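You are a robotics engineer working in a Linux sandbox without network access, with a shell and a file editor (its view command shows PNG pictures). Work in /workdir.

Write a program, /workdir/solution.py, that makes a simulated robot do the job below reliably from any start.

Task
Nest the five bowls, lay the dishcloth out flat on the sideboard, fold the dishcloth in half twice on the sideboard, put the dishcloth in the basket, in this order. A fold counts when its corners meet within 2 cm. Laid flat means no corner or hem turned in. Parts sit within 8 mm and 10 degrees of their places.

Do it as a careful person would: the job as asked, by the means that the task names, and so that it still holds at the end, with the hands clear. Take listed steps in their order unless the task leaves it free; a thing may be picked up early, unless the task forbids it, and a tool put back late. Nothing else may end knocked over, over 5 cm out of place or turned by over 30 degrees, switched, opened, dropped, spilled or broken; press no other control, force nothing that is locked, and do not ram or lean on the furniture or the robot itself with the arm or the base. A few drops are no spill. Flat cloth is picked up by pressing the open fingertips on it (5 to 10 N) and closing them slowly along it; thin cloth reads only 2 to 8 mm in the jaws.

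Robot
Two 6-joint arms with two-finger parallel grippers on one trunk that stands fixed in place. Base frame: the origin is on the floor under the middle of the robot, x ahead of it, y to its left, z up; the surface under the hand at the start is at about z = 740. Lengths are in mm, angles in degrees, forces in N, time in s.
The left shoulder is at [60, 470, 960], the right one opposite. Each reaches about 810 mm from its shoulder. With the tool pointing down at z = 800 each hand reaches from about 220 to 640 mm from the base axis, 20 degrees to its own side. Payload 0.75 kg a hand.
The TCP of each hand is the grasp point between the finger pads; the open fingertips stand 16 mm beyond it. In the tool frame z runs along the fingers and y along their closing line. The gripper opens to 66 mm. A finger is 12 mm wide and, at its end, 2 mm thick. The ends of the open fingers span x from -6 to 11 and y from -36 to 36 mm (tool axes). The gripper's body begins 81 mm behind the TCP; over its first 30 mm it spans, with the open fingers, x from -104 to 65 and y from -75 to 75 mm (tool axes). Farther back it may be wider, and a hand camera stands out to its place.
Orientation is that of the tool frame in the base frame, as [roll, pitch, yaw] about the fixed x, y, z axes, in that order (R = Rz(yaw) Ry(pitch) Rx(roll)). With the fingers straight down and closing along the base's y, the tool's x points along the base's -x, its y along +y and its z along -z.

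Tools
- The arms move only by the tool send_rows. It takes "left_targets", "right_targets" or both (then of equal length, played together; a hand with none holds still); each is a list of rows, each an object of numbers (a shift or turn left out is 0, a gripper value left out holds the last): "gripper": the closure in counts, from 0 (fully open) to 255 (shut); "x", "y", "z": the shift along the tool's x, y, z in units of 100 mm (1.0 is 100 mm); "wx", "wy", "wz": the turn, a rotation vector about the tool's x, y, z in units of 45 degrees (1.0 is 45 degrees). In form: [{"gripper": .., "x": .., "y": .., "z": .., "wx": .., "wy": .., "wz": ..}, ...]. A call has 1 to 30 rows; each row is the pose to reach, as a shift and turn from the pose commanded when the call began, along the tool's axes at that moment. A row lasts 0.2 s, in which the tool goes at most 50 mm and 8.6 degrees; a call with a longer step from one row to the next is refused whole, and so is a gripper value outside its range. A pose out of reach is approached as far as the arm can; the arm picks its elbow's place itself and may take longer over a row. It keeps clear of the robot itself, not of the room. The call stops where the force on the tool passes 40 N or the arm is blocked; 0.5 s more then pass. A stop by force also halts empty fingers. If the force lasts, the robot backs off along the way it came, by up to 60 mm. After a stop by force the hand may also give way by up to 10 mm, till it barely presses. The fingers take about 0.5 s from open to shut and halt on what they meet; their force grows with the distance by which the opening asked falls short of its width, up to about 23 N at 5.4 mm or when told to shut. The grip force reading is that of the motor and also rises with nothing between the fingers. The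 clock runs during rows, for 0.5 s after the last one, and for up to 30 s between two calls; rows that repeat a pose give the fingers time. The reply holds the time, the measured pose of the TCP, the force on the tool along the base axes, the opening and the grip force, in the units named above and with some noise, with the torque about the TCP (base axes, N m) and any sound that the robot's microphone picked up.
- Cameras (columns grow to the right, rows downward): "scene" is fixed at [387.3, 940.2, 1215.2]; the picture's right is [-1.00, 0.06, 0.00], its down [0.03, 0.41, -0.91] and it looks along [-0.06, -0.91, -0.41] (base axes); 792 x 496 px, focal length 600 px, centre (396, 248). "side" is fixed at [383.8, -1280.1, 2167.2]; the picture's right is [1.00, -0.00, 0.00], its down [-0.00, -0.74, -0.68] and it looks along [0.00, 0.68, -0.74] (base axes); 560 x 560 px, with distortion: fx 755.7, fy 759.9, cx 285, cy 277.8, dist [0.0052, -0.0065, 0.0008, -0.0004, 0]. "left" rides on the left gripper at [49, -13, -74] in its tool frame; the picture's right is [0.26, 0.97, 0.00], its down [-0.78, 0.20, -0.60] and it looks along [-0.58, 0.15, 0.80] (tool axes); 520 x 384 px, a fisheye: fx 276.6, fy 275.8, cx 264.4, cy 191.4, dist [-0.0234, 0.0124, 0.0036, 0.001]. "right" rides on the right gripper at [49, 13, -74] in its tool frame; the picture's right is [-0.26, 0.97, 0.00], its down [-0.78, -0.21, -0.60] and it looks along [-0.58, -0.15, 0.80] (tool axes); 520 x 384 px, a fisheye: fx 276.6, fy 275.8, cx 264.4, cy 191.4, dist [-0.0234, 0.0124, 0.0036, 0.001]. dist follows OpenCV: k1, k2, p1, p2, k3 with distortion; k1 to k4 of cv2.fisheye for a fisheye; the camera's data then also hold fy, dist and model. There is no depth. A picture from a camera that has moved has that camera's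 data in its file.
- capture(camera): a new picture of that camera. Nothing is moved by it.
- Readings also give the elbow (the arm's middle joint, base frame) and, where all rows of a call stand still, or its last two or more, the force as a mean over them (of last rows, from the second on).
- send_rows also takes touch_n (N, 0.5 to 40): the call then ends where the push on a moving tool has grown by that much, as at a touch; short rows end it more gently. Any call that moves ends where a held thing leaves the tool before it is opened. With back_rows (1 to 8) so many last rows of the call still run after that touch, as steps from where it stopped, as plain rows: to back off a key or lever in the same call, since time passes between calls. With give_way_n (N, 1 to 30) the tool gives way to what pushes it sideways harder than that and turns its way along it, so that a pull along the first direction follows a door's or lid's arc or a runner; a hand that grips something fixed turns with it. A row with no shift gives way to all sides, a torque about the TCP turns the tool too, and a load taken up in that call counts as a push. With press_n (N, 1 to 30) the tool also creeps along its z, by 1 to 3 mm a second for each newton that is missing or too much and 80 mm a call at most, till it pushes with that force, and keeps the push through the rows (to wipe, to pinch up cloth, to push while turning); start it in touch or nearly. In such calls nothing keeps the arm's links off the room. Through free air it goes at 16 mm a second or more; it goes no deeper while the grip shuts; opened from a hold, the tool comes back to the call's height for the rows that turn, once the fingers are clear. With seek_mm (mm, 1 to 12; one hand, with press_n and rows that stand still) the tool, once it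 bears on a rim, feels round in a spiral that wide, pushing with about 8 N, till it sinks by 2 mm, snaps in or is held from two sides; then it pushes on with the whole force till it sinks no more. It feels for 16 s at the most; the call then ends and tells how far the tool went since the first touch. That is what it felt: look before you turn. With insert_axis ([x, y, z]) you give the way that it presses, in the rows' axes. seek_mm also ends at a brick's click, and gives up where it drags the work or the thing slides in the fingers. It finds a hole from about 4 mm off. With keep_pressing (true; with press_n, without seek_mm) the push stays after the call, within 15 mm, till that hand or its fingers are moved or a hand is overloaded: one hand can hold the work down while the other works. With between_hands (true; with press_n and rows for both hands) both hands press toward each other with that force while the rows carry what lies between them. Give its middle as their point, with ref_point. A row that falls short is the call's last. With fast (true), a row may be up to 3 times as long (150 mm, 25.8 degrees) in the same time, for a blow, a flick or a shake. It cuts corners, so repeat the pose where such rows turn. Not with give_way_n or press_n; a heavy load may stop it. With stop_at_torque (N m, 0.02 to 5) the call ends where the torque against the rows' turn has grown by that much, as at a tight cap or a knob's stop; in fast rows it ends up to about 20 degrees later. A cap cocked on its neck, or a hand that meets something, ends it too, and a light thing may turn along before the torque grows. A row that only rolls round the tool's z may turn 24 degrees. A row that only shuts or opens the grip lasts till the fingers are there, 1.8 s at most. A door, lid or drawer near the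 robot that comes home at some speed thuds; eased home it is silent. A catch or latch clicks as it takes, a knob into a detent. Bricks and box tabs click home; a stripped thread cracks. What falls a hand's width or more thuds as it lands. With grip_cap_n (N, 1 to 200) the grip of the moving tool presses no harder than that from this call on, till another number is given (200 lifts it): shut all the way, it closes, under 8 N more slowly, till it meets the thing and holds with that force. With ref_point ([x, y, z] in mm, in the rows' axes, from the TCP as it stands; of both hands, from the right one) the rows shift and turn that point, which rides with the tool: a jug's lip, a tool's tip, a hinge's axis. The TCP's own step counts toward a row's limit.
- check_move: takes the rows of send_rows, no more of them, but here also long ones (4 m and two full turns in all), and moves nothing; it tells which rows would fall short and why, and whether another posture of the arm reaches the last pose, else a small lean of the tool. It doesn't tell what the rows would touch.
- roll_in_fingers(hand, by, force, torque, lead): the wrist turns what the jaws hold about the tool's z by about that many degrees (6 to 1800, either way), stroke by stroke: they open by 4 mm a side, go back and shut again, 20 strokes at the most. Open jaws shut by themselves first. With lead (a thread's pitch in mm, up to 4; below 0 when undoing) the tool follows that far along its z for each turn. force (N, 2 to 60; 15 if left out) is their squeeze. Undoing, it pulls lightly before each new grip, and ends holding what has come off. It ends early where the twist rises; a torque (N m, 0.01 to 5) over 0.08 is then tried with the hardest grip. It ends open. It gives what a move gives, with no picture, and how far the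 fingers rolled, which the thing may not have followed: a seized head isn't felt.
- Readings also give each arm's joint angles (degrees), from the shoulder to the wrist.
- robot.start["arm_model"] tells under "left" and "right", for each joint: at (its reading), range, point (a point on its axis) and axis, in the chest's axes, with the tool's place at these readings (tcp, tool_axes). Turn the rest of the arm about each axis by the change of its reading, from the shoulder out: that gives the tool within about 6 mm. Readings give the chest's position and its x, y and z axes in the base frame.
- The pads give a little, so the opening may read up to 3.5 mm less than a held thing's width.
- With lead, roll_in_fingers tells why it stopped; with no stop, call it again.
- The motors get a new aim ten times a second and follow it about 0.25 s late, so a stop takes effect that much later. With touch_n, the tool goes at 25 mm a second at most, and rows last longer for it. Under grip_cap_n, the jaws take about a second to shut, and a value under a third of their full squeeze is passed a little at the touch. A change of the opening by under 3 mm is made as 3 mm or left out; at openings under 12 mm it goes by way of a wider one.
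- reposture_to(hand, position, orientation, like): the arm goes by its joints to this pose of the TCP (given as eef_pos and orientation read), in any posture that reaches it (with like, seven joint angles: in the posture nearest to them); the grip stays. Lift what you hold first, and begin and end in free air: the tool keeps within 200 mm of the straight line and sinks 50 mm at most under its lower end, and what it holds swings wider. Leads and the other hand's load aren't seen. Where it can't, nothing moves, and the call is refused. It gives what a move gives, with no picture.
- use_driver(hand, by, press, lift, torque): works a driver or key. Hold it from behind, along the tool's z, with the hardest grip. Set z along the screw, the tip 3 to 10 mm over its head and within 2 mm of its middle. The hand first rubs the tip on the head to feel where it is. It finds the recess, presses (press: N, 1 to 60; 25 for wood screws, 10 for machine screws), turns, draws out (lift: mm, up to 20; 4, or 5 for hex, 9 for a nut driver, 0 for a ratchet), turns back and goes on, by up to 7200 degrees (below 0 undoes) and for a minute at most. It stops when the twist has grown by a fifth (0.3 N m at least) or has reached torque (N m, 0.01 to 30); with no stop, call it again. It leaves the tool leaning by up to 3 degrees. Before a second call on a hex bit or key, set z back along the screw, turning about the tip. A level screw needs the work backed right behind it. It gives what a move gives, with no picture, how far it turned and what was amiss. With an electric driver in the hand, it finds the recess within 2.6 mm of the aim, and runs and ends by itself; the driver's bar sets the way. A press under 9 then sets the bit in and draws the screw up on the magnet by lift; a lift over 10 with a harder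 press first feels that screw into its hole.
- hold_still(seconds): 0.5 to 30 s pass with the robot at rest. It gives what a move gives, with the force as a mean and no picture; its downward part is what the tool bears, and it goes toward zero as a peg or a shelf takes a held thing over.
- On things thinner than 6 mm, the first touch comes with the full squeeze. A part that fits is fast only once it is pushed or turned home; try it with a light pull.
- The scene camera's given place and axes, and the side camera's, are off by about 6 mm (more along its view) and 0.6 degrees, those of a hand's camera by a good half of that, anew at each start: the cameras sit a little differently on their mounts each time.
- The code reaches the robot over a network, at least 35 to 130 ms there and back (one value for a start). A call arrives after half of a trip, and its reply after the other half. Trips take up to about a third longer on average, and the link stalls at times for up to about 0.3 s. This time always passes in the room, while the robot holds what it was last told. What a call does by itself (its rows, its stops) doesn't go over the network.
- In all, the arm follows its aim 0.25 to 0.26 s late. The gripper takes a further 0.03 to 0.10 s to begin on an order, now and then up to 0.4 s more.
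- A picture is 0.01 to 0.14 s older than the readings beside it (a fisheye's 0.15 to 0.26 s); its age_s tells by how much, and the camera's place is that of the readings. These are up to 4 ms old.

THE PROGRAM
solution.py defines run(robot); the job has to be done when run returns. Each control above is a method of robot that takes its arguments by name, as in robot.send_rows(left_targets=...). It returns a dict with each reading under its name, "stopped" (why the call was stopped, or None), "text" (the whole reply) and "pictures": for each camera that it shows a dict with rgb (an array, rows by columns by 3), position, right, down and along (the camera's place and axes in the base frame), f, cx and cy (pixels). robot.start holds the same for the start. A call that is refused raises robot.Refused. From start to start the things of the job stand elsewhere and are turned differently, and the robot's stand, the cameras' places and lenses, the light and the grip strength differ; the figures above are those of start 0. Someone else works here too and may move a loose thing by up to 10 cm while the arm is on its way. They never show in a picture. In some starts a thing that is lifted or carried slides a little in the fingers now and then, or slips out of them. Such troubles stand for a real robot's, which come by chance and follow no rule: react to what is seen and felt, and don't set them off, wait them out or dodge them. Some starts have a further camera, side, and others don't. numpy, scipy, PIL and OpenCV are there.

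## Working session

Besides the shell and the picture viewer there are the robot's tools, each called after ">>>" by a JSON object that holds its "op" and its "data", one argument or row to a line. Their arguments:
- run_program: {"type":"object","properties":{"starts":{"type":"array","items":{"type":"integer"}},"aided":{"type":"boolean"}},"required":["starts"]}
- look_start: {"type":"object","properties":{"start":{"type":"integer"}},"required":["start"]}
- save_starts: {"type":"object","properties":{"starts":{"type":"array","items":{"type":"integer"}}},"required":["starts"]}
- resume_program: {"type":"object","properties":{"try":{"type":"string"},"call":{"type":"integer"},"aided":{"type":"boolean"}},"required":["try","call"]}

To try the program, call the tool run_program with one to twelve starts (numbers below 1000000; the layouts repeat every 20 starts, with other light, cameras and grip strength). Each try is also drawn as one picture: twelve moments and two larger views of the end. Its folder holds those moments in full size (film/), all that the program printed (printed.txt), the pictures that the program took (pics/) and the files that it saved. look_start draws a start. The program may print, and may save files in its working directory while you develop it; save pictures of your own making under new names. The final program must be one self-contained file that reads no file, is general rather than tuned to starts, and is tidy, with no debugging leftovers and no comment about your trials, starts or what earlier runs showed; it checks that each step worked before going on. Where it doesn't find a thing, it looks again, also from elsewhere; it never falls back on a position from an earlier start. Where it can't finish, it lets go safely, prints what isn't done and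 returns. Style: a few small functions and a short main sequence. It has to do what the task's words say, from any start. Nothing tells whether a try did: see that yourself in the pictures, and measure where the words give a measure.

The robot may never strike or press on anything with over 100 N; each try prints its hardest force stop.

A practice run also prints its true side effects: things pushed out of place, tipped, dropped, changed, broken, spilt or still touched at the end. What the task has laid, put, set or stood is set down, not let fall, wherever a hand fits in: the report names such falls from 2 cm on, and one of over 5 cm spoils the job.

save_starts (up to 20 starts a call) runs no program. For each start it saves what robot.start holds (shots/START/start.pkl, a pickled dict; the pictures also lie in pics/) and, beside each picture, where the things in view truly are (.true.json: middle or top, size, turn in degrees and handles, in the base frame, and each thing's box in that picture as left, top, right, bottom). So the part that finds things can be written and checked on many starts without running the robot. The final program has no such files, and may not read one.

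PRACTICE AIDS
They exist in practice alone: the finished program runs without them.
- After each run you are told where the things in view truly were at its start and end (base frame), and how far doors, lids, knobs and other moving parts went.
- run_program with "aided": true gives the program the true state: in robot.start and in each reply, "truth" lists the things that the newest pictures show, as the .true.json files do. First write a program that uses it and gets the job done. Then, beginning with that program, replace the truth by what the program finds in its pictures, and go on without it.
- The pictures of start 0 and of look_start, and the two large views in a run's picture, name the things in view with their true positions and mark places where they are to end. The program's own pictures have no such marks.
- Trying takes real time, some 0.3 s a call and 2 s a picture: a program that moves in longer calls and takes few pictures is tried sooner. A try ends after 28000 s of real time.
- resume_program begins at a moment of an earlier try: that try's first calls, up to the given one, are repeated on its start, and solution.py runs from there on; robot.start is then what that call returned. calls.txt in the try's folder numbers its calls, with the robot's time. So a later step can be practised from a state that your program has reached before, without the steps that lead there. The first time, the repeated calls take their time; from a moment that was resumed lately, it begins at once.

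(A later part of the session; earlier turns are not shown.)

```bash
cd /workdir; cat dev/hook.py dev/xr.py dev/xs.py dev/m24.py dev/m25.py dev/m26.py dev/build.sh
```

```text
# ---- development hook
import pickle, os, sys, traceback, time
_LOG=[]; _T=[0.0]; _B=[0]; _TR=open('trace.txt','w') if os.path.exists('solution.py') and os.path.exists('printed.txt') else sys.stdout
np.set_printoptions(linewidth=200,suppress=True)
def trace(*a): print('%.0f #%d'%(_T[0],len(_LOG)+_B[0]),*a,file=_TR,flush=True)
class Tap:
    def __init__(s,robot): s.robot=robot; s.start=robot.start; s.Refused=robot.Refused; s.truth=None
    def __getattr__(s,n):
        def f(**k):
            r=getattr(s.robot,n)(**k)
            _T[0]=r.get('t',_T[0]); s.truth=r.get('truth',s.truth)
            _LOG.append((n,{a:b for a,b in k.items() if 'targets' not in a},{a:b for a,b in r.items() if a!='pictures'}))
            if r.get('stopped') or n!='capture':
                extra=[l for l in r['text'].split('\n') if not l.startswith(('t:','left_','right_','chest')) and 'joints allow' not in l and not l.startswith('stops so far')]
                if extra: trace('!!',n,' | '.join(extra)[:300])
            return r
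        return f
_VIEWS=[]
_look=Body.look
def _look2(self,arm):
    v=_look(self,arm); _VIEWS.append((len(_LOG),arm.name,v.joints,v.width,v.eye,v.axes,v.tool)); return v
Body.look=_look2
def checkpoint(body,name,*things):
    rb=body.robot; body.robot=None
    st=dict(call=len(_LOG)+_B[0],arms=[dict(a.__dict__) for a in body.arms],front=body.front,wall=body.wall,things=[[dict(t.__dict__) for t in x] if isinstance(x,list) and hasattr(x[0],'__dict__') else x for x in things])
    body.robot=rb; pickle.dump(st,open(name+'.pkl','wb')); trace('checkpoint',name)
def restore(robot,path):
    st=pickle.load(open(path,'rb')); body=Body.__new__(Body); body.robot=robot
    body.arms=tuple(Arm.__new__(Arm) for _ in range(2)); body.left,body.right=body.arms
    for a,d in zip(body.arms,st['arms']): a.__dict__.update(d)
    body.front,body.wall=st['front'],st['wall']; _B[0]=st['call']
    bowls=bowl_set()
    for b,d in zip(bowls,st['things'][0]): b.place=d['place']
    return body,bowls,st['things'][1:]
def run(robot):
    try: main(Tap(robot))
    except Exception:
        trace(traceback.format_exc()[-900:]); print(traceback.format_exc()[-300:])
    pickle.dump((_LOG,_VIEWS),open('log.pkl','wb')); pickle.dump(_CMD,open('cmd.pkl','wb'))
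def cloth_truth(body,cam='left'):
    rb=body.robot
    for t in rb.truth or []:
        if t['name']=='dishcloth': return t
def tc(body,label=''):
    t=cloth_truth(body)
    trace('CLOTH',label,None if t is None else (np.array(t['own_corners']).astype(int).tolist(),t['top_z'],t['lies_open']))
    return None if t is None else np.array(t['own_corners'])
def st(body,l='',arms=None):
    trace(l,*[(a.name[0],a.pose[0].round(1).tolist(),(a.pose[0]-a.goal[0]).round(1).tolist(),a.force.tolist(),a.width) for a in (arms or body.arms)])
_CMD=[]
_send=Body.send
def _send2(self,commands,grip=None,**o):
    r=_send(self,commands,grip,**o)
    rep=_LOG[-1][2]
    for a in commands: _CMD.append((len(_LOG)+_B[0],a.name,a.command,a.aim,a.joints,a.force,np.array(rep[a.name+'_moment']),a.chain(a.joints)[2]))
    return r
Body.send=_send2
def roll_of(axes): return np.degrees(np.arcsin(axes[2,1]))
def own(body,a=None):
    if a is not None: body.look(a)
    return np.array(cloth_truth(body)['own_corners'])
def draw_pose(body,a,p):
    b=bearing(p-a.points[0])
    for lean in (0,10,20,30,35):
        P=p+UP*5.5*np.sin(np.radians(lean)),pointing(b,lean,b)
        if a.ease(P)>14: break
    return P
def draws(body,jobs,force=6):
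    """jobs {arm:(tip,out,to)}"""
    P={};Q={}
    for a,(tip,out,to) in jobs.items():
        p=at(tip,2)-level(out)*24; q=p+at(to)-at(tip)
        far=max((p,q),key=lambda v:np.linalg.norm(v-a.points[0])); F=draw_pose(body,a,far)
        P[a]=(at(p,F[0][2]-TOP),F[1]); Q[a]=(at(q,F[0][2]-TOP),F[1])
        travel(body,a,shifted(P[a],45*UP),clearance=55,width=12)
    body.go({a:[shifted(P[a],14*UP)] for a in P},speed=80,tolerance=1.5)
    body.go({a:[shifted(P[a],2*UP)] for a in P},speed=40,rest=0); body.go({a:[P[a]] for a in P},press=force)
    body.go({a:[Q[a]] for a in P},press=force,speed=40,rest=2)
    body.go({a:[shifted(Q[a],70*UP)] for a in P},speed=70); body.fingers(list(P),OPEN); [body.look(a) for a in P]; return tc(body,'drawn')
def flat5(body,Y=0,X=280):
    L,R=arms=body.arms
    travel(body,R,(at((400,-200),150),pointing(0))); travel(body,L,(at((400,200),150),pointing(0)))
    G=np.array([(X,Y+180),(X,Y-180),(X+280,Y-180),(X+280,Y+180)]); O=[135,-135,-45,45]; A=[L,R,R,L]
    T=own(body,R)
    for i in (2,3,0,1): T=draws(body,{A[i]:(T[i],O[i],G[i])})
    xview(body,(420,0),430); T=own(body)
    for pair in ((2,0),(3,1)): T=draws(body,{A[i]:(T[i],O[i],G[i]+level(O[i])[:2]*3) for i in pair})
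    xview(body,(420,0),430)
def stand_both(body,P,force=10):
    arms=list(P)
    body.go({a:[shifted(P[a],12*UP)] for a in arms},speed=80,tolerance=1.2)
    body.go({a:[shifted(P[a],4*UP)] for a in arms},speed=40,rest=0)
    goal={a:shifted(P[a],2.5*UP) for a in arms}
    for k in range(4):
        body.go({a:[goal[a]] for a in arms},press=force,rest=1)
        e={a:roll_of(a.pose[1])-roll_of(P[a][1]) for a in arms}
        if max(map(abs,e.values()))<0.3: break
        for a in arms:
            if abs(e[a])>=0.3: goal[a]=goal[a][0],turn(-e[a]*unit(np.cross(goal[a][1][:,1],UP)))@goal[a][1]
    trace('stand',k,[((a.pose[0]-P[a][0]).round(1).tolist(),a.force.tolist(),round(e[a],2)) for a in arms])
def shut_both(body,arms,step=7):
    for k in range(4):
        ws=list(np.arange(max(a.width for a in arms)-step,12,-step))+[0]
        if body.send({a:[a.command]*len(ws) for a in arms},ws): break
    st(body,'shut',arms)
def fold1e(body,Y=0,X=290):
    L,R=arms=body.arms
    T=own(body,R); P={}
    for a,i,j in ((R,1,2),(L,0,3)):
        b=bearing(T[j]-T[i]); yaw=b-90*a.side
        P[a]=at(T[i]+(T[j]-T[i])*6/14,2.8)+level(yaw)*19,pointing(yaw,8,yaw)
        travel(body,a,shifted(P[a],40*UP),clearance=60,width=41)
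    stand_both(body,P); shut_both(body,arms); tc(body,'shut'); looks(body)
    w=np.linalg.norm(P[L][0]-P[R][0])/2; D={a:np.zeros(3) for a in arms}
    def both(x,h,lean=5): return {a:(at((x,Y+a.side*w),h)+D[a],pointing(-90*a.side,lean,-90*a.side)) for a in arms}
    body.go(route(both(400,110),both(380,165),both(X-15,165)),speed=90,rest=6); T=tc(body,'hang'); scene(body)
    body.go(route(both(X-12,140),both(X+12,122),both(X+38,112)),speed=60,rest=2); T=tc(body,'base'); looks(body); scene(body)
    for a,i,j in ((R,1,2),(L,0,3)): D[a]=(T[j]-T[i])*[1,1,0]-[14,0,0]
    trace('D',list(D.values()))
    body.go(route(both(X+38,110),both(X+40,96),both(X+62,72)),speed=50,rest=2); T=tc(body,'touched'); looks(body)
    body.go(route(both(X+100,32),both(X+112,16)),speed=50,rest=2); T=tc(body,'low'); looks(body)
    for k in range(3):
        E={a:(T[j]-T[i])*[1,1,0] for a,i,j in ((R,1,2),(L,0,3))}
        if max(e[0] for e in E.values())<3: break
        for a in arms: D[a]=D[a]+[max(E[a][0],0),E[a][1]*.5,0]
        body.go(route(both(X+112,14)),speed=40,rest=2); T=tc(body,'pulled')
    st(body); looks(body); scene(body)
    body.fingers(arms,22)
    body.go({a:[shifted(a.goal,55*UP)] for a in arms},speed=60,rest=2); body.fingers(arms,OPEN); looks(body)
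    return tc(body,'released')
def gaps(T): return [(T[j]-T[i]).round().tolist() for i,j in ((0,3),(1,2))]
def fold1f(body,Y=75,X=295,skew=0):
    L,R=arms=body.arms
    T=own(body,R); P={}
    for a,i,j in ((R,1,2),(L,0,3)):
        b=bearing(T[j]-T[i]); yaw=b-90*a.side
        P[a]=at((T[i]+T[j])/2,2.8)+level(yaw)*19,pointing(yaw+skew,8,yaw+skew)
        travel(body,a,shifted(P[a],40*UP),clearance=60,width=41)
    stand_both(body,P); shut_both(body,arms); trace(gaps(tc(body,'shut'))); looks(body)
    w=np.linalg.norm(P[L][0]-P[R][0])/2-1; c=(P[L][0]+P[R][0])/2
    def both(x,h,y=Y,lean=5,roll=0): return {a:(at((x,y+a.side*w),h),turn([0,roll,0])@pointing(-90*a.side,lean,-90*a.side)) for a in arms}
    body.go(route(both(c[0],150,c[1])),speed=70,rest=3); trace(gaps(tc(body,'lifted')))
    body.go(route(both(X+165,145)),speed=70,rest=6); trace(gaps(tc(body,'hang'))); scene(body); looks(body)
    body.go(route(both(X+160,130),both(X+125,110)),speed=60,rest=2); trace(gaps(tc(body,'base'))); scene(body)
    body.go(route(both(X+70,70)),speed=60,rest=0); trace(gaps(tc(body,'mid')))
    body.go(route(both(X+20,25,roll=10),both(X,12,roll=20)),speed=60,rest=2); trace(gaps(tc(body,'low'))); st(body); looks(body); scene(body)
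    body.fingers(arms,24)
    body.go({a:[shifted(a.goal,np.array([-10,0,55]))] for a in arms},speed=60,rest=2); body.fingers(arms,OPEN); looks(body); scene(body)
    trace(gaps(tc(body,'released')))
def spread4(T): return round(max(np.linalg.norm(p-q) for p in T for q in T),1)
def sweep_shut(body,a,toward,press=0,step=6):
    """close with the finger on the side `toward` standing still"""
    w0=a.width; ws=list(np.arange(w0-step,12,-step))+[4,0,0]; g=a.goal
    poses=[shifted(g,toward*(w0-max(w,6))/2) for w in ws]
    cmds,a.aim,a.lead=a.commands_along(poses,press)
    ok=body.send({a:cmds},ws)
    if not ok: body.fingers([a],0)
    st(body,'swept',[a])
def take_end(body):
    L,R=arms=body.arms
    T=own(body,R); C=np.array(cloth_truth(body)['corners']); E=C[np.argmin(C[:,0]+C[:,1])]
    travel(body,L,(at((330,200),150),pointing(60)))
    tip=(T[1]+T[2])/2
    P=at(tip,5.5*np.sin(np.radians(15)))-level(-45)*22,pointing(135,15,135)
    travel(body,R,shifted(P,50*UP),clearance=60,width=OPEN); body.look(R)
    stand(body,R,P); shut(body,R); body.look(R); T=tc(body,'beak'); trace((T[[1,2]]-R.pose[0]).round())
    body.go({R:[shifted(P,6*UP),(at(P[0]+level(-45)*6,14),pointing(135,45,135))]},speed=40,rest=2); body.look(R); tc(body,'leant')
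    C=np.array(cloth_truth(body)['corners']); E=C[np.argmin(C[:,0]+C[:,1])]; trace('E',E)
    Q=at((E[0]+7,E[1]+19),4+5.5*np.sin(np.radians(30))),pointing(90,30,-90)
    travel(body,L,shifted(Q,-50*Q[1][:,2]),clearance=40,width=36); body.look(L)
    body.go({L:[shifted(Q,14*UP)]},speed=80,tolerance=1.2); body.go({L:[shifted(Q,2*UP)]},speed=40,rest=0); body.go({L:[Q]},press=4); st(body,'on',[L]); body.look(L)
    sweep_shut(body,L,level(0),press=3); body.look(L); tc(body,'pinched'); scene(body)
def zlay2(body,x0=320,Y=0):
    L,R=arms=body.arms
    c0=(L.goal[0]+R.goal[0])/2; a0=bearing(R.goal[0]-L.goal[0]); w=np.linalg.norm((R.goal[0]-L.goal[0])[:2])/2; trace('w',w,a0)
    def pair(c,h,ang,f=1,lean=30):
        d=w*level(ang)[:2]
        return {L:(at(c-d,h),pointing(90+ang,30+(lean-30)*f,-90+10*f)),R:(at(c+d,h),pointing(135+ang,45+(lean-45)*f,135-55*f))}
    def turned(f,h): return pair(c0[:2]+f*(np.array([x0+10,Y])-c0[:2]),h,a0+f*(-90-a0),f)
    up=lambda h,dy: {a:shifted(p,np.array([0,dy,0.])) for a,p in turned(0,h).items()}
    body.go(route(up(50,5),up(200,40),turned(0.2,330),turned(0.6,368),turned(1,368)),speed=90,rest=8); T=tc(body,'hang'); st(body,'hang'); scene(body); looks(body)
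    F=np.zeros(2)
    def both(x,h,lean=30): return pair(np.array([x,Y])+F,h,-90,1,lean)
    body.go(route(both(x0,352),both(x0+35,325),both(x0+75,285)),speed=70); tc(body,'touch'); scene(body); looks(body)
    body.go(route(both(x0+190,172,30)),speed=70,rest=2); T=tc(body,'apex'); looks(body); scene(body); st(body)
    def aim(T):
        goal=(T[0]+T[3])/2+level(45)*15; F[:]+=(goal-both(x0,0)[R][0])[:2]; trace('off',F.round(1))
    way=lambda: [both(x0+105,125),both(x0+50,80),both(x0+16,42),both(x0,14)]
    aim(T); body.go(route(*way()[:3]),speed=60); T=tc(body,'low'); scene(body); looks(body)
    aim(T); body.go(route(way()[3]),speed=40,tolerance=1.5); T=tc(body,'laid'); trace(spread4(T),(T-R.pose[0]).round().tolist()); st(body,'laid'); looks(body)
    body.fingers(arms,26)
    body.go({a:[shifted(a.goal,np.array([0,a.side*20,70]))] for a in arms},speed=60); body.fingers(arms,OPEN); T=tc(body,'released'); trace(spread4(T)); scene(body); looks(body)
def pinch_test(body,a,xy,force,step,rep,width=41,yaw=-180):
    P=at(xy,4.5),pointing(yaw,5,0)
    travel(body,a,shifted(P,40*UP),clearance=60,width=width)
    stand_both(body,{a:P},force); T0=own(body,a)
    for k in range(3):
        ws=[w for w in np.arange(a.width-step,12,-step) for _ in range(rep)]+[0,0]
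        if body.send({a:[a.command]*len(ws)},ws): break
    st(body,'shut',[a]); T=own(body,a); trace('moved',(T-T0).round().tolist())
    body.go({a:[shifted(P,25*UP)]},speed=40,rest=2); T=own(body,a); trace('up',a.width,(T-T0).round().tolist())
    body.go({a:[shifted(P,4*UP)]},speed=40); body.fingers([a],width); body.go({a:[shifted(P,60*UP)]},speed=60)

def soft_pinch(body,a,P,force=5,width=41,step=3.2,rep=2):
    stand_both(body,{a:P},force); T0=own(body,a)
    for k in range(3):
        ws=[w for w in np.arange(a.width-step,12,-step) for _ in range(rep)]+[0,0,0]
        if body.send({a:[a.command]*len(ws)},ws): break
    st(body,'shut',[a]); T=own(body,a); trace('moved',(T-T0).round().tolist())
def take_middle(body):
    L,R=arms=body.arms
    T=own(body,R); C=np.array(cloth_truth(body)['corners']); C=C[np.argsort(C[:,0])[:2]]
    n=bearing((T[0]+T[3]-T[1]-T[2]))-90; m=T.mean(0); crease=m-level(n)*((m-C.mean(0))@level(n)); trace('strip',n,m,crease)
    travel(body,L,(at((330,220),150),pointing(0)))
    P=at(m-level(n)*20,4.5),pointing(n+180,5,n)
    travel(body,R,shifted(P,40*UP),clearance=60,width=41)
    soft_pinch(body,R,P)
    body.go({R:[shifted(P,8*UP),(at(P[0],22),pointing(n+180,45,n+135))]},speed=40,rest=2); body.look(R); trace(R.width,gaps(tc(body,'leant')))
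    Q=at(crease+level(n)*26,5+5.5*np.sin(np.radians(18))),pointing(n,18,n)
    travel(body,L,shifted(Q,np.array([0,70,30.])),clearance=40,width=41); body.go({L:[shifted(Q,22*UP)]},speed=70); body.look(L); scene(body)
    soft_pinch(body,L,Q); scene(body)
    return n
def lay2(body,n,X=312,Y=0):
    L,R=arms=body.arms
    c0=(L.goal[0]+R.goal[0])/2; w=np.linalg.norm((R.goal[0]-L.goal[0])[:2])/2; trace('w',w)
    def pair(c,h,ang,f=1,roll=0):
        d=w*level(ang)[:2]; spin=turn([0,roll,0])
        return {L:(at(c-d,h),spin@pointing(ang,18+10*f,ang)),R:(at(c+d,h),spin@pointing(ang+180,45-17*f,ang+135+45*f))}
    def turned(f,h): return pair(c0[:2]+f*(np.array([430,Y])-c0[:2]),h,n+f*(-90-n),f)
    body.go(route(turned(0,30),turned(0,190)),speed=70,rest=3); trace(gaps(tc(body,'lifted'))); scene(body)
    def both(x,h,roll=0): return pair(np.array([x,Y]),h,-90,1,roll)
    body.go(route(turned(0.33,195),turned(0.66,195),turned(1,195),both(X+205,186)),speed=70,rest=6); T=tc(body,'hang'); st(body); scene(body); looks(body)
    body.go(route(both(X+200,170),both(X+165,150)),speed=60,rest=2); tc(body,'base'); scene(body)
    body.go(route(both(X+85,85)),speed=60,rest=0); tc(body,'mid')
    body.go(route(both(X+20,28,5),both(X,14,10)),speed=60,rest=2); trace(spread4(tc(body,'low'))); st(body); looks(body); scene(body)
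    body.fingers(arms,24)
    body.go({a:[shifted(a.goal,np.array([-8,20*a.side,55]))] for a in arms},speed=60,rest=2); body.fingers(arms,OPEN); looks(body); scene(body)
    trace(spread4(tc(body,'released')))
def shut_on(body,arms,step=3.2,rep=2):
    held={a:(a.command,a.aim,a.lead) for a in arms}; wait=0
    for k in range(5):
        w0=max(a.width for a in arms)
        ws=[w0]*wait+[w for w in np.arange(w0-step,12,-step) for _ in range(rep)]+[0,0,0]
        done=body.send({a:[held[a][0]]*len(ws) for a in arms},ws)
        for a in arms: a.aim,a.lead=held[a][1:]
        if done: break
        wait=2; st(body,'stop',arms)
    st(body,'shut',arms)
def take_middle2(body,force=5):
    L,R=arms=body.arms
    T=own(body,R); C=np.array(cloth_truth(body)['corners']); C=C[np.argsort(C[:,0])[:2]]
    n=bearing((T[0]+T[3]-T[1]-T[2]))-90; m=T.mean(0); crease=m-level(n)*((m-C.mean(0))@level(n)); trace('strip',n,m,crease)
    P={L:(at(m-level(n)*21,5),pointing(n,-5,n)),R:(at(crease+level(n)*20,5+5.5*np.sin(np.radians(32))),pointing(n,32,n))}
    travel(body,R,shifted(P[R],np.array([0,-120,50.])),clearance=60,width=41)
    travel(body,L,shifted(P[L],25*UP),clearance=60,width=41)
    body.go({R:[shifted(P[R],25*UP)]},speed=80); looks(body); scene(body)
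    stand_both(body,P,force); T0=own(body,L); body.look(R)
    shut_on(body,arms); T=own(body,L); body.look(R); trace('moved',(T-T0).round().tolist()); scene(body)
    return n,P
def lay3(body,n,P,X=305,Y=0):
    L,R=arms=body.arms
    c0=(P[L][0]+P[R][0])[:2]/2; w=np.linalg.norm((P[R][0]-P[L][0])[:2])/2+1; trace('w',w)
    def pair(c,h,ang,ll=-25,lr=25,roll=0,more=2):
        d=(w+more)*level(ang)[:2]; spin=turn([0,roll,0]); c=np.array(c,float)
        return {L:(at(c+d,h),spin@pointing(ang,ll,ang)),R:(at(c-d,h),spin@pointing(ang,lr,ang))}
    body.go(route(pair(c0,20,n,-5,32,0,0),pair(c0,100,n,-3,34,0,0),pair(c0,190,n+15,0,36,0,0)),speed=70,rest=3); trace(gaps(tc(body,'lifted'))); scene(body)
    def both(x,h,roll=0): return pair((x,Y),h,90,roll=roll)
    body.go(route(pair((385,45),195,45,-5,34),pair((400,25),195,70,-15,28),both(X+205,186)),speed=70,rest=6); T=tc(body,'hang'); st(body); scene(body); looks(body)
    body.go(route(both(X+200,170),both(X+165,150)),speed=60,rest=2); tc(body,'base'); scene(body)
    body.go(route(both(X+85,85)),speed=60,rest=0); tc(body,'mid')
    body.go(route(both(X+20,28,5),both(X,14,10)),speed=60,rest=2); trace(spread4(tc(body,'low'))); st(body); looks(body); scene(body)
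    body.fingers(arms,24)
    body.go({a:[shifted(a.goal,np.array([-8,20*a.side,55]))] for a in arms},speed=60,rest=2); body.fingers(arms,OPEN); looks(body); scene(body)
    trace(spread4(tc(body,'released')))
def press_on(body,P,force,free,push=None):
    arms=list(P); push=push or {a:force*0.6 for a in arms}; goal=dict(P)
    for k in range(6):
        plans={a:a.commands_along([goal[a]]*2,push[a]) for a in arms}
        for a in arms:
            a.aim,a.lead=plans[a][1:]
        body.send({a:plans[a][0] for a in arms})
        e={a:roll_of(a.pose[1])-roll_of(P[a][1]) for a in arms}; lack={a:force-(a.load-free[a]) for a in arms}
        if max(map(abs,e.values()))<0.3 and max(lack.values())<max(1,0.15*force): break
        for a in arms:
            if abs(e[a])>=0.3: goal[a]=goal[a][0],turn(-e[a]*unit(np.cross(goal[a][1][:,1],UP)))@goal[a][1]
            push[a]+=0.7*max(lack[a],0)
    trace('press',k,[((a.pose[0]-P[a][0]).round(1).tolist(),round(a.load-free[a],1),round(push[a],1),round(e[a],2)) for a in arms])
    return push
def stand3(body,P,force):
    arms=list(P)
    body.go({a:[shifted(P[a],14*UP)] for a in arms},speed=80,tolerance=1.2)
    body.go({a:[shifted(P[a],4*UP)] for a in arms},speed=30,rest=1)
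    free={a:a.load for a in arms}
    return free,press_on(body,P,force,free)
def bench(body,a,col,force,width,v,step=3.2,rep=1,lean=5,yaw=180):
    T=own(body,a); top=T[[2,3]]; h=bearing(top[1]-top[0]); n=h-90
    p=at(top[0] if col<9 else top[1],4)+level(h)*(col*20 if col<9 else (col-18)*20)-level(n)*v
    ax=pointing(n+yaw,lean,n); off=level(n)*5.5*np.sign(lean)+UP*5.5*abs(np.sin(np.radians(lean)))
    travel(body,a,(p+off+30*UP,ax),clearance=60,width=width,tolerance=1.5,rest=2)
    q=nearest_border(body.look(a),p,h); trace('BENCH',a.name[0],col,'F',force,'W',width,'v',v,'step',step,rep,'border',None if q is None else ((q-p)@level(h)).round(1))
    if q is not None: p=q
    P={a:(p+off,ax)}
    free,push=stand3(body,P,force); view=body.look(a); T0=own(body); q=nearest_border(view,at(a.pose[0],4)-off*[1,1,0],h)
    trace('phase',None if q is None else ((q-a.pose[0])@level(h)).round(1),'layers',(T0[[3,2]]-T0[[0,1]])[:,:2].round().tolist())
    out=[]
    for w in list(np.arange(width-step,11,-step))+[0]:
        ok=body.send({a:[a.command]*(rep if w else 3)},[w]*(rep if w else 3)); D=(own(body)-T0)@level(h)
        out.append('%.0f:%.0f/%.0f(%.0f)'%(a.width,D[2]-D[3],D[1]-D[0],a.load-free[a]))
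        if not ok: out.append('STOP'); press_on(body,P,force,free)
    body.look(a); body.go({a:[shifted(P[a],25*UP)]},speed=40,rest=2); D=(own(body,a)-T0)@level(h)
    trace(' '.join(out),'UP %.1f: %.0f/%.0f'%(a.width,D[2]-D[3],D[1]-D[0]))
    body.go({a:[shifted(P[a],3*UP)]},speed=40); body.fingers([a],30); body.go({a:[shifted(P[a],60*UP)]},speed=60)
def counter(name='/workdir/dev/count'):
    k=int(open(name).read()); open(name,'w').write(str(k+1)); return k
def main(robot):
    body,BOWLS,_=restore(robot,'/workdir/runs/036_start18/flat.pkl')
    fold1f(body,58,340,-11)
    xview(body,(400,30),330); trace(cloth_truth(body)['corners'])
    checkpoint(body,'fold1',BOWLS)
    n,P=take_middle2(body)
    checkpoint(body,'taken',BOWLS,n,P[body.left],P[body.right])
    lay3(body,n,P)
    xview(body,(390,0),260); trace(cloth_truth(body)['corners'])
    checkpoint(body,'fold2',BOWLS)
def main(robot):
    body,BOWLS,_=restore(robot,'/workdir/runs/044_start18/fold1.pkl')
    n,P=take_middle2(body)
    checkpoint(body,'taken',BOWLS,n,P[body.left],P[body.right])
    lay3(body,n,P)
    xview(body,(390,0),260); trace(cloth_truth(body)['corners'])
    checkpoint(body,'fold2',BOWLS)
SETS=[[(4,41,26),(8,41,26),(4,36,26)],[(8,36,26),(4,41,20),(8,41,20)],[(2,41,26),(14,38,26),(4,62,26)]]
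def main(robot):
    body,BOWLS,_=restore(robot,'/workdir/runs/044_start18/fold1.pkl')
    L,R=body.arms; k=counter(); S=SETS[k]
    travel(body,R,body.park_pose(R))
    bench(body,L,9,*S[0],yaw=-180); bench(body,L,14,*S[1],yaw=-180)
    travel(body,L,body.park_pose(L))
    bench(body,R,4,*S[2])
#!/bin/sh
cd /workdir; cat src/[1-8]_*.py dev/hook.py dev/xp.py dev/xq.py dev/xr.py dev/xs.py dev/$1 > solution.py; python3 -m py_compile solution.py; date
```

```bash
cd /workdir; cat dev/xp.py dev/xq.py; cat dev/m1.py dev/m18.py
```

```text
def hold(point,yaw,lean,roll=0):
    return point+UP*6.5*abs(np.sin(np.radians(lean))),pointing(yaw,lean,yaw)@turn([roll,0,0])
def route(*ws): return {a:[w[a] for w in ws] for a in ws[0]}
def bearing(v): return np.degrees(np.arctan2(v[1],v[0]))
def xtouch(body,P,force=7,top=3.0):
    arms=list(P); depth={a:top for a in arms}
    for k in range(8):
        body.go({a:[shifted(P[a],depth[a]*UP)] for a in arms},speed=30,rest=2)
        soft=[a for a in arms if a.force[2]<force]
        if not soft: break
        for a in soft: depth[a]-=3
    st(body,'touch',arms); return {a:a.pose[0][2]-P[a][0][2] for a in arms}
def xclose(body,arms,width):
    ws=list(np.arange(width-9,13,-8.5))+[0] if width>31 else [width*.7,width*.45,0]; body.send({a:[a.command]*len(ws) for a in arms},ws)
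def xpinch(body,P,width=30,look=False,top=3.0):
    arms=list(P)
    for a in arms: travel(body,a,shifted(P[a],70*UP),width=width)
    body.go({a:[shifted(P[a],20*UP)] for a in arms},speed=80,tolerance=1.2)
    dz=xtouch(body,P,8,top)
    if look: [body.look(a) for a in arms]
    xclose(body,arms,width); st(body,'shut',arms)
    if look: [body.look(a) for a in arms]
    tc(body,'shut')
    return dz
def xview(body,c=(400,-20),d=400):
    L,R=body.arms
    travel(body,L,body.park_pose(L))
    overlook(body,R,at(c),d); return tc(body,'view')
def xflat(body):
    L,R=arms=body.arms
    body.look(L); T=tc(body)
    if T is None: T=xview(body)
    C={L:at(T[3]),R:at(T[2])}
    P={a:hold(C[a]-level(45*a.side)*12,-45*a.side,22) for a in arms}
    xpinch(body,P)
    Y=5
    def both(x,h,w=161,yaw=-45,lean=20): return {a:hold(at((x,Y+a.side*w),h),yaw*a.side,lean) for a in arms}
    body.go({a:[shifted(P[a],40*UP)] for a in arms},speed=60)
    body.go(route(both(450,290,150),both(300,280)),speed=110,rest=6); tc(body,'hang')
    body.go(route(both(305,255),both(415,140),both(520,28),both(545,12)),speed=80); st(body,'laid'); tc(body,'laid')
    body.fingers(arms,22)
    body.go(route(both(545,40)),speed=60); T=tc(body,'released'); body.fingers(arms,0)
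    P=both(549,0,165,lean=15)
    body.go({a:[shifted(P[a],20*UP)] for a in arms},speed=60); xtouch(body,P,6)
    body.go({a:[shifted(P[a],60*UP)] for a in arms},speed=60); tc(body,'pressed')
    xview(body,(420,0),430)




def looks(body): return [body.look(a) for a in body.arms]
def scene(body): body.robot.capture(camera='scene')
def true_grips(body,B,length):
    L,R=body.arms; b={L:B[0],R:B[1]}; ey=unit(B[0]-B[1]); out={}
    for a in body.arms:
        d=a.pose[0]-b[a]; u=-a.side*(d@ey); out[a]=np.array([u,length-np.linalg.norm(d-(d@ey)*ey)])
    trace('GRIPS',[g.round(1) for g in out.values()]); return out
def xhover(body,P,width=34):
    arms=list(P)
    for a in arms: travel(body,a,shifted(P[a],70*UP),width=width)
    body.go({a:[shifted(P[a],22*UP)] for a in arms},speed=80,tolerance=1.2)
    body.go({a:[P[a]] for a in arms},speed=40,tolerance=1.0); st(body,'hover'); looks(body)
    xclose(body,arms,width); st(body,'shut',arms); tc(body,'shut')
def zlay1(body,bottom,Y=80):
    L,R=arms=body.arms
    G={a:np.array([22.,20.]) for a in arms}; F=[Y,0]
    def both(x,h,slope=90,slack=2,yaw=-45,lean=22):
        n=np.array([np.cos(np.radians(slope)),0,-np.sin(np.radians(slope))]); spin=turn(F[1]*UP)
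        return {a:hold(at((460,F[0]),h)+spin@(np.array([x-460,a.side*(180-G[a][0]-slack),0])+(G[a][1]-20)*n),F[1]+yaw*a.side,lean) for a in arms}
    body.go({a:[shifted(a.goal,50*UP)] for a in arms},speed=60,rest=2); looks(body)
    x0=(L.goal[0][0]+R.goal[0][0])/2
    body.go(route(both(max(x0,320),280,slack=8,yaw=-70),both(500,280,slack=8,lean=30)),speed=110,rest=8); G.update(true_grips(body,tc(body,'hang')[bottom],280)); looks(body)
    body.go(route(both(500,280,lean=30),both(495,252,lean=30),both(430,225,75),both(290,135,60),both(315,125,90)),speed=70); T=tc(body,'apex')[bottom]; looks(body)
    m=(T[0]+T[1])/2; F[1]=bearing(T[0]-T[1])-90; F[0]=m[1]-(m[0]-460)*np.tan(np.radians(F[1])); x=m[0]-23
    body.go(route(both(x-75,108,120),both(x-35,75,145),both(x-10,40,165),both(x,18,180)),speed=60); st(body,'laid'); tc(body,'laid')
    body.fingers(arms,22)
    body.go(route(both(x,60,180)),speed=60); body.fingers(arms,OPEN); T=tc(body,'released'); looks(body); scene(body)
    return T
def xpinch1(body,a,P,width,film=False,force=8):
    travel(body,a,shifted(P,70*UP),width=width)
    body.go({a:[shifted(P,20*UP)]},speed=80,tolerance=1.2)
    xtouch(body,{a:P},force); trace('M',(np.array(_LOG[-1][2][a.name+'_moment'])@a.pose[1]).round(2))
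    if film:
        body.look(a)
        for w in (width*.75,width*.52,width*.3,0):
            body.send({a:[a.command]},[w]); body.look(a)
    else: xclose(body,[a],width)
    st(body,'shut',[a]); tc(body,'shut')
def xpress(body,a,xy,yaw,lean=10,heading=None,width=0,force=6,slide=None,label='pressed',h0=35,stay=False):
    P=(at(xy,6.5*np.sin(np.radians(lean))),pointing(yaw,lean,yaw if heading is None else heading))
    travel(body,a,shifted(P,h0*UP),clearance=h0,width=width,tolerance=1.5)
    xtouch(body,{a:P},force)
    if slide is not None: body.go({a:[shifted(a.goal,np.array([*slide,0.]))]},speed=30,rest=2); st(body,'slid',[a])
    tc(body,'down')
    if not stay: body.go({a:[shifted(a.goal,45*UP)]},speed=60,rest=2)
    return tc(body,label)
def fold1(body,Y=90,w=160):
    L,R=arms=body.arms
    travel(body,R,(at((400,-200),150),pointing(0))); travel(body,L,(at((400,200),150),pointing(0)))
    for a,i in ((R,2),(L,3)):
        body.look(a); T=tc(body); P=hold(at(T[i])-level(45*a.side)*14,-45*a.side,22)
        xpinch1(body,a,P,34)
        body.go({a:[shifted(P,20*UP),shifted(P,np.array([-10,-30*a.side,25]))]},speed=50)
    F=[Y,0]
    def both(x,h,w=w,yaw=-45,lean=22):
        spin=turn(F[1]*UP)
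        return {a:hold(at((460,F[0]),h)+spin@np.array([x-460,a.side*w,0]),F[1]+yaw*a.side,lean) for a in arms}
    body.go({a:[shifted(a.goal,50*UP)] for a in arms},speed=60,rest=2)
    body.go(route(both(500,280,w-6,lean=30)),speed=110,rest=8); true_grips(body,tc(body,'hang')[[0,1]],280); looks(body)
    body.go(route(both(500,280,lean=30),both(495,252,lean=30),both(430,225),both(290,135),both(315,125)),speed=70); T=tc(body,'apex')[[0,1]]; looks(body)
    m=(T[0]+T[1])/2; F[1]=bearing(T[0]-T[1])-90; F[0]=m[1]-(m[0]-460)*np.tan(np.radians(F[1])); x=m[0]-15
    body.go(route(both(x-80,108),both(x-40,75),both(x-12,40),both(x,14)),speed=60,tolerance=1.5); st(body,'laid'); tc(body,'laid'); looks(body)
    body.fingers(arms,26)
    body.go(route(both(x,60)),speed=60); body.fingers(arms,OPEN); T=tc(body,'released'); looks(body)
    return T
def fold2_carry(body,Y=0,x0=345):
    L,R=arms=body.arms
    c0=(L.goal[0]+R.goal[0])/2; a0=bearing(R.goal[0]-L.goal[0]); w=np.linalg.norm((R.goal[0]-L.goal[0])[:2])/2
    yl,yr=[np.degrees(np.arctan2(-a.goal[1][0,1],a.goal[1][1,1])) for a in arms]; trace('w',w,a0,yl,yr)
    def turned(f,h):
        c=c0[:2]+f*(np.array([x0,Y])-c0[:2]); ang=a0+f*(-90-a0); d=w*level(ang)[:2]
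        return {L:(at(c-d,h),pointing(-45+ang,30,-45-30*f)),R:(at(c+d,h),pointing(YR+ang,30,110-35*f))}
    body.go(route(turned(0,60),turned(0.1,200),turned(0.4,330),turned(0.7,370),turned(1,370)),speed=90,rest=8); T=tc(body,'hang'); st(body,'hang'); scene(body)
    F=[Y,0]
    def both(x,h,lean=30):
        spin=turn(F[1]*UP)
        return {a:(at((x0,F[0]),h)+spin@np.array([x-x0,a.side*w,0]),pointing(F[1]+(-135 if a is L else YR-90),lean,-75*a.side)) for a in arms}
    body.go(route(both(x0,330),both(x0+75,290)),speed=70); tc(body,'touch'); scene(body)
    body.go(route(both(x0+220,175),both(x0+200,165)),speed=70); T=tc(body,'apex'); looks(body); scene(body); st(body)
    goal=(T[0]+T[3])/2+STACK; off=goal-both(x0,0)[R][0]; off[2]=0; trace('off',off.round(1))
    way=[both(x0+115,140),both(x0+55,98),both(x0+18,50,27),both(x0,16,25)]
    body.go(route(*[{a:shifted(p[a],off) for a in arms} for p in way[:3]]),speed=60); T=tc(body,'low'); scene(body)
    goal=(T[0]+T[3])/2+STACK; off=goal-both(x0,0)[R][0]; off[2]=0; trace('off',off.round(1))
    body.go({a:[shifted(way[3][a],off)] for a in arms},speed=40,tolerance=1.5); tc(body,'laid'); st(body,'laid'); looks(body)
    body.fingers(arms,26)
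    body.go({a:[shifted(a.goal,np.array([0,a.side*10,70]))] for a in arms},speed=60); T=tc(body,'released'); scene(body)
    xview(body,(430,0),300)
def roll_of(axes): return np.degrees(np.arcsin(axes[2,1]))
def bear(body,a,P,force=12,width=None):
    travel(body,a,shifted(P,50*UP),clearance=50,width=width)
    body.go({a:[shifted(P,14*UP)]},speed=80,tolerance=1.2)
    body.go({a:[shifted(P,3*UP)]},speed=40,rest=0)
    goal=shifted(P,2*UP); body.go({a:[goal]},press=force/2,rest=0); 
    for k in range(4):
        body.go({a:[goal]},press=force,rest=1)
        e=roll_of(a.pose[1])-roll_of(P[1]); M=np.array(_LOG[-1][2][a.name+'_moment'])@a.pose[1]
        trace('bear',a.name[0],(a.pose[0]-P[0]).round(1),a.force,'roll',e.round(2),'M',M.round(2))
        if abs(e)<0.3: break
        goal=goal[0],turn(-e*unit(np.cross(goal[1][:,1],UP)))@goal[1]
def squeeze(body,a):
    ws=list(np.arange(a.width-7,12,-7))+[0]; body.send({a:[a.command]*len(ws)},ws); st(body,'shut',[a])
def mid1(body,Y=0,W=40):
    L,R=arms=body.arms
    travel(body,R,(at((400,-200),150),pointing(0))); travel(body,L,(at((400,200),150),pointing(0)))
    for a,i,j in ((R,1,2),(L,0,3)):
        body.look(a); T=tc(body); m=(T[i]+T[j])/2; b=bearing(T[j]-T[i])
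        P=hold(at(m)-13*level(b+90*a.side),b-90*a.side,12)
        bear(body,a,P,12,W); body.look(a); squeeze(body,a); T=tc(body,'shut'); trace('dist',[np.linalg.norm(T[k]-a.pose[0]).round() for k in (i,j)]); looks(body)
        body.go({a:[shifted(P,8*UP)]},speed=50)
    w=np.linalg.norm((L.goal[0]-R.goal[0])[:2])/2; x0=(L.goal[0][0]+R.goal[0][0])/2; trace('w',w)
    def both(x,h,pitch=0):
        return {a:(at((x,Y+a.side*w),h),turn([0,-pitch,0])@pointing(-90*a.side,20,-90*a.side)) for a in arms}
    body.go(route(both(x0,90),both(x0-30,150),both(310,150)),speed=80,rest=5); tc(body,'hang'); scene(body)
    body.go(route(both(320,135),both(360,100),both(425,35,-15),both(460,16,-30)),speed=70); tc(body,'laid'); st(body); scene(body)
    body.fingers(arms,26)
    body.go({a:[shifted(a.goal,np.array([15,0,50]))] for a in arms},speed=60); T=tc(body,'released'); trace(cloth_truth(body)['corners'])
def stand(body,a,P,force=7):
    body.go({a:[shifted(P,12*UP)]},speed=80,tolerance=1.2)
    body.go({a:[shifted(P,3*UP)]},speed=40,rest=0)
    goal=shifted(P,1*UP)
    for k in range(4):
        body.go({a:[goal]},press=force,rest=1)
        e=roll_of(a.pose[1])-roll_of(P[1]); M=np.array(_LOG[-1][2][a.name+'_moment'])@a.pose[1]
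        if abs(e)<0.3: break
        goal=goal[0],turn(-e*unit(np.cross(goal[1][:,1],UP)))@goal[1]
    trace('stand',a.name[0],k,(a.pose[0]-P[0]).round(1),a.force,'roll',e.round(2),'M',M.round(2))
    a.command=a.joints+0.4*(a.command-a.joints)
def shut(body,a,step=7):
    for k in range(4):
        ws=list(np.arange(a.width-step,12,-step))+[0]
        if body.send({a:[a.command]*len(ws)},ws): break
    st(body,'shut',[a])
def beak(body,a,tip,out,lean=15,depth=21,width=OPEN,flip=False,film=False):
    P=at(tip)-level(out)*depth+UP*5.5*abs(np.sin(np.radians(lean))),pointing(out+180*flip,lean,out)
    travel(body,a,shifted(P,50*UP),clearance=50,width=width)
    stand(body,a,P)
    if film: body.look(a)
    shut(body,a)
    if film: body.look(a)
    return P
def rel(body,T,idx):
    trace('REL',[((T[i]-a.pose[0])).round().tolist() for a,i in zip(body.arms,idx)])
def draw(body,a,tip,out,to,force=6):
    p=at(tip,2)-level(out)*24; b=bearing(p-a.points[0])
    for lean in (0,10,20,30,35):
        P=p+UP*5.5*np.sin(np.radians(lean)),pointing(b,lean,b)
        if a.ease(P)>14: break
    travel(body,a,shifted(P,45*UP),clearance=50,width=12)
    body.go({a:[shifted(P,14*UP)]},speed=80,tolerance=1.5)
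    body.go({a:[shifted(P,2*UP)]},speed=40,rest=0); body.go({a:[P]},press=force); st(body,'draw',[a]); tc(body,'pressed')
    Q=shifted(P,at(to)-at(tip)); body.go({a:[Q]},press=force,speed=40,rest=2); st(body,'drawn',[a])
    body.go({a:[shifted(Q,60*UP)]},speed=60); body.fingers([a],OPEN); body.look(a); return tc(body,'drawn')
def flat2(body,Y=10):
    L,R=arms=body.arms
    travel(body,R,(at((400,-200),150),pointing(0))); travel(body,L,(at((400,200),150),pointing(0)))
    for a,i in ((R,2),(L,3)):
        body.look(a); T=tc(body); draw(body,a,T[i],45*a.side,(500,140*a.side))
    checkpoint(body,'drawn',BOWLS)
    for a,i in ((R,2),(L,3)):
        T=tc(body); P=beak(body,a,T[i],45*a.side,15,23,66,flip=True,film=True); tc(body,'shut')
        body.go({a:[shifted(P,30*UP)]},speed=50)
    def both(x,h,w=157,yaw=-130,lean=20): return {a:(at((x,Y+a.side*w),h),pointing(yaw*a.side,lean,0)) for a in arms}
    body.go(route(both(430,270,135),both(275,262,lean=5)),speed=110,rest=6); T=tc(body,'hang'); rel(body,T,(3,2)); looks(body)
    body.go(route(both(272,235,lean=5),both(400,130,lean=10),both(505,30),both(540,12)),speed=80); st(body,'laid'); T=tc(body,'laid'); rel(body,T,(3,2)); looks(body)
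    body.fingers(arms,44,3)
    body.go(route(both(535,60)),speed=60,width=44); T=tc(body,'released'); body.fingers(arms,OPEN); looks(body)
    for a,i,j in ((R,2,3),(L,3,2)):
        T=tc(body); tip=T[i].copy(); draw(body,a,tip,45*a.side,(552,Y+182*a.side))
    return T
def fold1b(body,Y=70,w=160):
    L,R=arms=body.arms
    for a,i in ((R,2),(L,3)):
        T=tc(body); P=beak(body,a,T[i],45*a.side,12,23,66,flip=True,film=True); tc(body,'shut')
        body.go({a:[shifted(P,20*UP),shifted(P,np.array([-8,-12*a.side,25]))]},speed=50)
    F=[Y,0]; W={a:w for a in arms}
    def both(x,h,lean=20,yaw=-130):
        spin=turn(F[1]*UP)
        return {a:(at((460,F[0]),h)+spin@np.array([x-460,a.side*W[a],0]),pointing(F[1]+yaw*a.side,lean,0)) for a in arms}
    body.go(route(both(500,265,25)),speed=110,rest=8); T=tc(body,'hang'); rel(body,T,(3,2)); looks(body)
    body.go(route(both(495,238,25),both(430,212),both(295,128,10),both(320,120,15)),speed=70); T=tc(body,'apex'); looks(body); scene(body)
    def aims(T): return {a:at(T[j],8)-(T[i]-a.pose[0])*[1,1,0] for a,i,j in ((L,3,0),(R,2,1))}
    def back(A,d,h): return {a:(A[a]+np.array([-d,0,h]),pointing(-130*a.side,20,0)) for a in arms}
    A=aims(T); body.go(route(back(A,80,95),back(A,42,62),back(A,15,30)),speed=60,tolerance=1.5); T=tc(body,'low'); looks(body)
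    A=aims(T); body.go(route(back(A,0,2)),speed=40,tolerance=1.5); st(body,'laid'); T=tc(body,'laid'); rel(body,T,(3,2)); looks(body)
    body.fingers(arms,30,3)
    body.go(route(back(A,0,60)),speed=60); body.fingers(arms,OPEN); T=tc(body,'released'); looks(body)
    return T
def tent(body,a,tip,along,u=40,v=19,width=41,lean=8,force=8,film=False):
    """tip: corner; along: heading of the side hem toward the tip"""
    yaw=along-90*a.side
    P=at(tip,2)-level(along)*u+level(yaw)*v+UP*5.5*abs(np.sin(np.radians(lean))),pointing(yaw,lean,yaw)
    travel(body,a,shifted(P,50*UP),clearance=50,width=width)
    stand2(body,a,P,force)
    if film: body.look(a)
    shut(body,a)
    if film: body.look(a)
    if a.width<0.8: raise Unfinished('missed')
    return P
def stand2(body,a,P,force):
    body.go({a:[shifted(P,12*UP)]},speed=80,tolerance=1.2)
    body.go({a:[shifted(P,4*UP)]},speed=40,rest=0)
    goal=shifted(P,2.5*UP)
    for k in range(4):
        body.go({a:[goal]},press=force,rest=1)
        e=roll_of(a.pose[1])-roll_of(P[1]); M=np.array(_LOG[-1][2][a.name+'_moment'])@a.pose[1]
        if abs(e)<0.3: break
        goal=goal[0],turn(-e*unit(np.cross(goal[1][:,1],UP)))@goal[1]
    trace('stand',a.name[0],k,(a.pose[0]-P[0]).round(1),a.force,'roll',e.round(2),'M',M.round(2))
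def untent(body,P,width=43,force=6,film=False):
    arms=list(P)
    body.go({a:[shifted(P[a],2.5*UP)] for a in arms},press=force,speed=30); st(body,'down'); tc(body,'down')
    if film: looks(body)
    for k in range(3):
        ws=list(np.arange(max(max(a.width for a in arms)+4,12),width,6))+[width,width]
        if body.send({a:[a.command]*len(ws) for a in arms},ws): break
    st(body,'opened'); tc(body,'opened')
    if film: looks(body)
    body.go({a:[shifted(P[a],60*UP)] for a in arms},speed=60,rest=2); body.fingers(arms,OPEN); looks(body)
    return tc(body,'released')
def flat3(body,Y=10):
    L,R=arms=body.arms
    for a,i in ((R,2),(L,3)):
        body.look(a); T=tc(body); P=tent(body,a,T[i],6 if a is L else 0,lean=12,film=True); tc(body,'shut')
        body.go({a:[shifted(P,30*UP)]},speed=50)
    def both(x,h,w=160,lean=8): return {a:(at((x,Y+a.side*w),h),pointing(-90*a.side,lean,-90*a.side)) for a in arms}
    body.go(route(both(430,260,140),both(280,250)),speed=110,rest=6); T=tc(body,'hang'); rel(body,T,(3,2)); looks(body); scene(body)
    body.go(route(both(275,215),both(390,120),both(485,30),both(515,12)),speed=80,tolerance=2); st(body,'laid'); T=tc(body,'laid'); rel(body,T,(3,2))
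    return untent(body,both(515,3),film=True)
def fold1c(body,Y=50,w=160):
    L,R=arms=body.arms
    for a,i,j in ((R,2,1),(L,3,0)):
        T=tc(body); P=tent(body,a,T[i],bearing(T[i]-T[j]),film=True); tc(body,'shut')
        body.go({a:[shifted(P,25*UP)]},speed=50)
    F=[Y,0]
    def both(x,h,lean=8):
        spin=turn(F[1]*UP)
        return {a:(at((460,F[0]),h)+spin@np.array([x-460,a.side*w,0]),pointing(F[1]-90*a.side,lean,F[1]-90*a.side)) for a in arms}
    body.go(route(both(500,245,15)),speed=110,rest=8); T=tc(body,'hang'); rel(body,T,(3,2))
    body.go(route(both(495,205,15),both(430,170),both(305,85),both(325,85)),speed=70); T=tc(body,'apex'); looks(body); scene(body)
    def aim(T):
        m=(T[0]+T[1])/2; F[1]=bearing(T[0]-T[1])-90; F[0]=m[1]-(m[0]-460)*np.tan(np.radians(F[1])); return m[0]-40
    x=aim(T); body.go(route(both(x-70,75),both(x-35,50),both(x-8,25)),speed=60,tolerance=1.5); T=tc(body,'low'); looks(body)
    x=aim(T); body.go(route(both(x,12)),speed=40,tolerance=1.5); st(body,'laid'); T=tc(body,'laid'); rel(body,T,(3,2))
    return untent(body,both(x,5),film=True)
def spread(body,goal,width,force=6):
    """open the fingers on the cloth while the hands go to goal"""
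    arms=list(goal); n=9
    plans={a:a.commands_along([between(a.goal,goal[a],min(1,(k+1)/n)) for k in range(n+1)],force) for a in arms}
    for a in arms: a.aim,a.lead=plans[a][1:]
    ws=list(np.linspace(9,width,n))+[width]
    ok=body.send({a:plans[a][0] for a in arms},ws); st(body,'spread %s'%ok,arms)
def pitched(pose,heading,angle): return pose[0],turn(angle*level(heading-90))@pose[1]
def flat4(body,Y=10):
    L,R=arms=body.arms
    for a,i in ((R,2),(L,3)):
        body.look(a); T=tc(body); P=tent(body,a,T[i],6 if a is L else 0,lean=12); tc(body,'shut')
        body.go({a:[shifted(P,30*UP)]},speed=50)
    def both(x,h,w=161,lean=8,roll=0): return {a:pitched((at((x,Y+a.side*w),h),pointing(-90*a.side,lean,-90*a.side)),0,roll) for a in arms}
    body.go(route(both(430,260,140),both(275,250)),speed=110,rest=6); T=tc(body,'hang'); rel(body,T,(3,2))
    body.go(route(both(265,215),both(380,120,roll=15),both(470,35,roll=30),both(494,20,roll=30),both(490,7,roll=30),both(490,7)),speed=80); T=tc(body,'laid'); rel(body,T,(3,2))
    body.go(route(both(490,5)),press=6,speed=30); tc(body,'down')
    spread(body,both(516,5),54); tc(body,'opened')
    body.go(route(both(516,60)),speed=60,rest=2); body.fingers(arms,OPEN); looks(body)
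    return tc(body,'released')
def fold1d(body,Y=50,w=161):
    L,R=arms=body.arms
    for a,i,j in ((R,2,1),(L,3,0)):
        body.look(a); T=tc(body); P=tent(body,a,T[i],bearing(T[i]-T[j]),u=39,width=38,film=True); tc(body,'shut')
        body.go({a:[shifted(P,25*UP)]},speed=50)
    F=[Y,0]
    def both(x,h,lean=8,roll=0):
        spin=turn(F[1]*UP)
        return {a:pitched((at((460,F[0]),h)+spin@np.array([x-460,a.side*w,0]),pointing(F[1]-90*a.side,lean,F[1]-90*a.side)),F[1],roll) for a in arms}
    body.go(route(both(505,250,15)),speed=110,rest=8); T=tc(body,'hang'); rel(body,T,(3,2))
    body.go(route(both(500,210,15),both(435,175),both(310,88),both(325,88)),speed=70); T=tc(body,'apex'); looks(body)
    def aim(T):
        m=(T[0]+T[1])/2; F[1]=bearing(T[0]-T[1])-90; F[0]=m[1]-(m[0]-460)*np.tan(np.radians(F[1])); return m[0]-60
    x=aim(T); body.go(route(both(x-55,75,roll=15),both(x-20,50,roll=30),both(x+4,24,roll=30)),speed=60,tolerance=1.5); T=tc(body,'low'); rel(body,T,(3,2))
    body.go(route(both(x,9,roll=30),both(x,9)),speed=40); T=tc(body,'laid'); rel(body,T,(3,2))
    body.go(route(both(x,7)),press=6,speed=30); st(body,'down'); T=tc(body,'down'); looks(body)
    goal={}
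    for a,i,j in ((L,3,0),(R,2,1)):
        d=T[j]-T[i]; d[2]=0; goal[a]=shifted(a.goal,d-level(F[1])*20)
    spread(body,goal,42); tc(body,'opened'); looks(body)
    body.go({a:[shifted(goal[a],55*UP)] for a in arms},speed=60,rest=2); body.fingers(arms,OPEN); looks(body)
    return tc(body,'released')
def main(robot):
    body=Body(robot); bowls=bowl_set()
    for arm in body.arms: body.begin(arm)
    calibrate(body,bowls,survey(body))
    trace([a.offset.round(1) for a in body.arms],round(body.front,1),round(body.wall,1))
    checkpoint(body,'cal',bowls)
    nest_bowls(body,bowls)
    checkpoint(body,'nested',bowls)
    slide_nest(body,bowls,320)
    view=overlook(body,body.left,at(bowls[0].place,50),190)
    for b in bowls: trace('slid',b.name,find_bowl(view,b,bowls),b.place.round(1))
    checkpoint(body,'slid',bowls)
def main(robot):
    body,BOWLS,_=restore(robot,'/workdir/runs/011_start18/slid.pkl')
    flat5(body)
    checkpoint(body,'flat',BOWLS)
```

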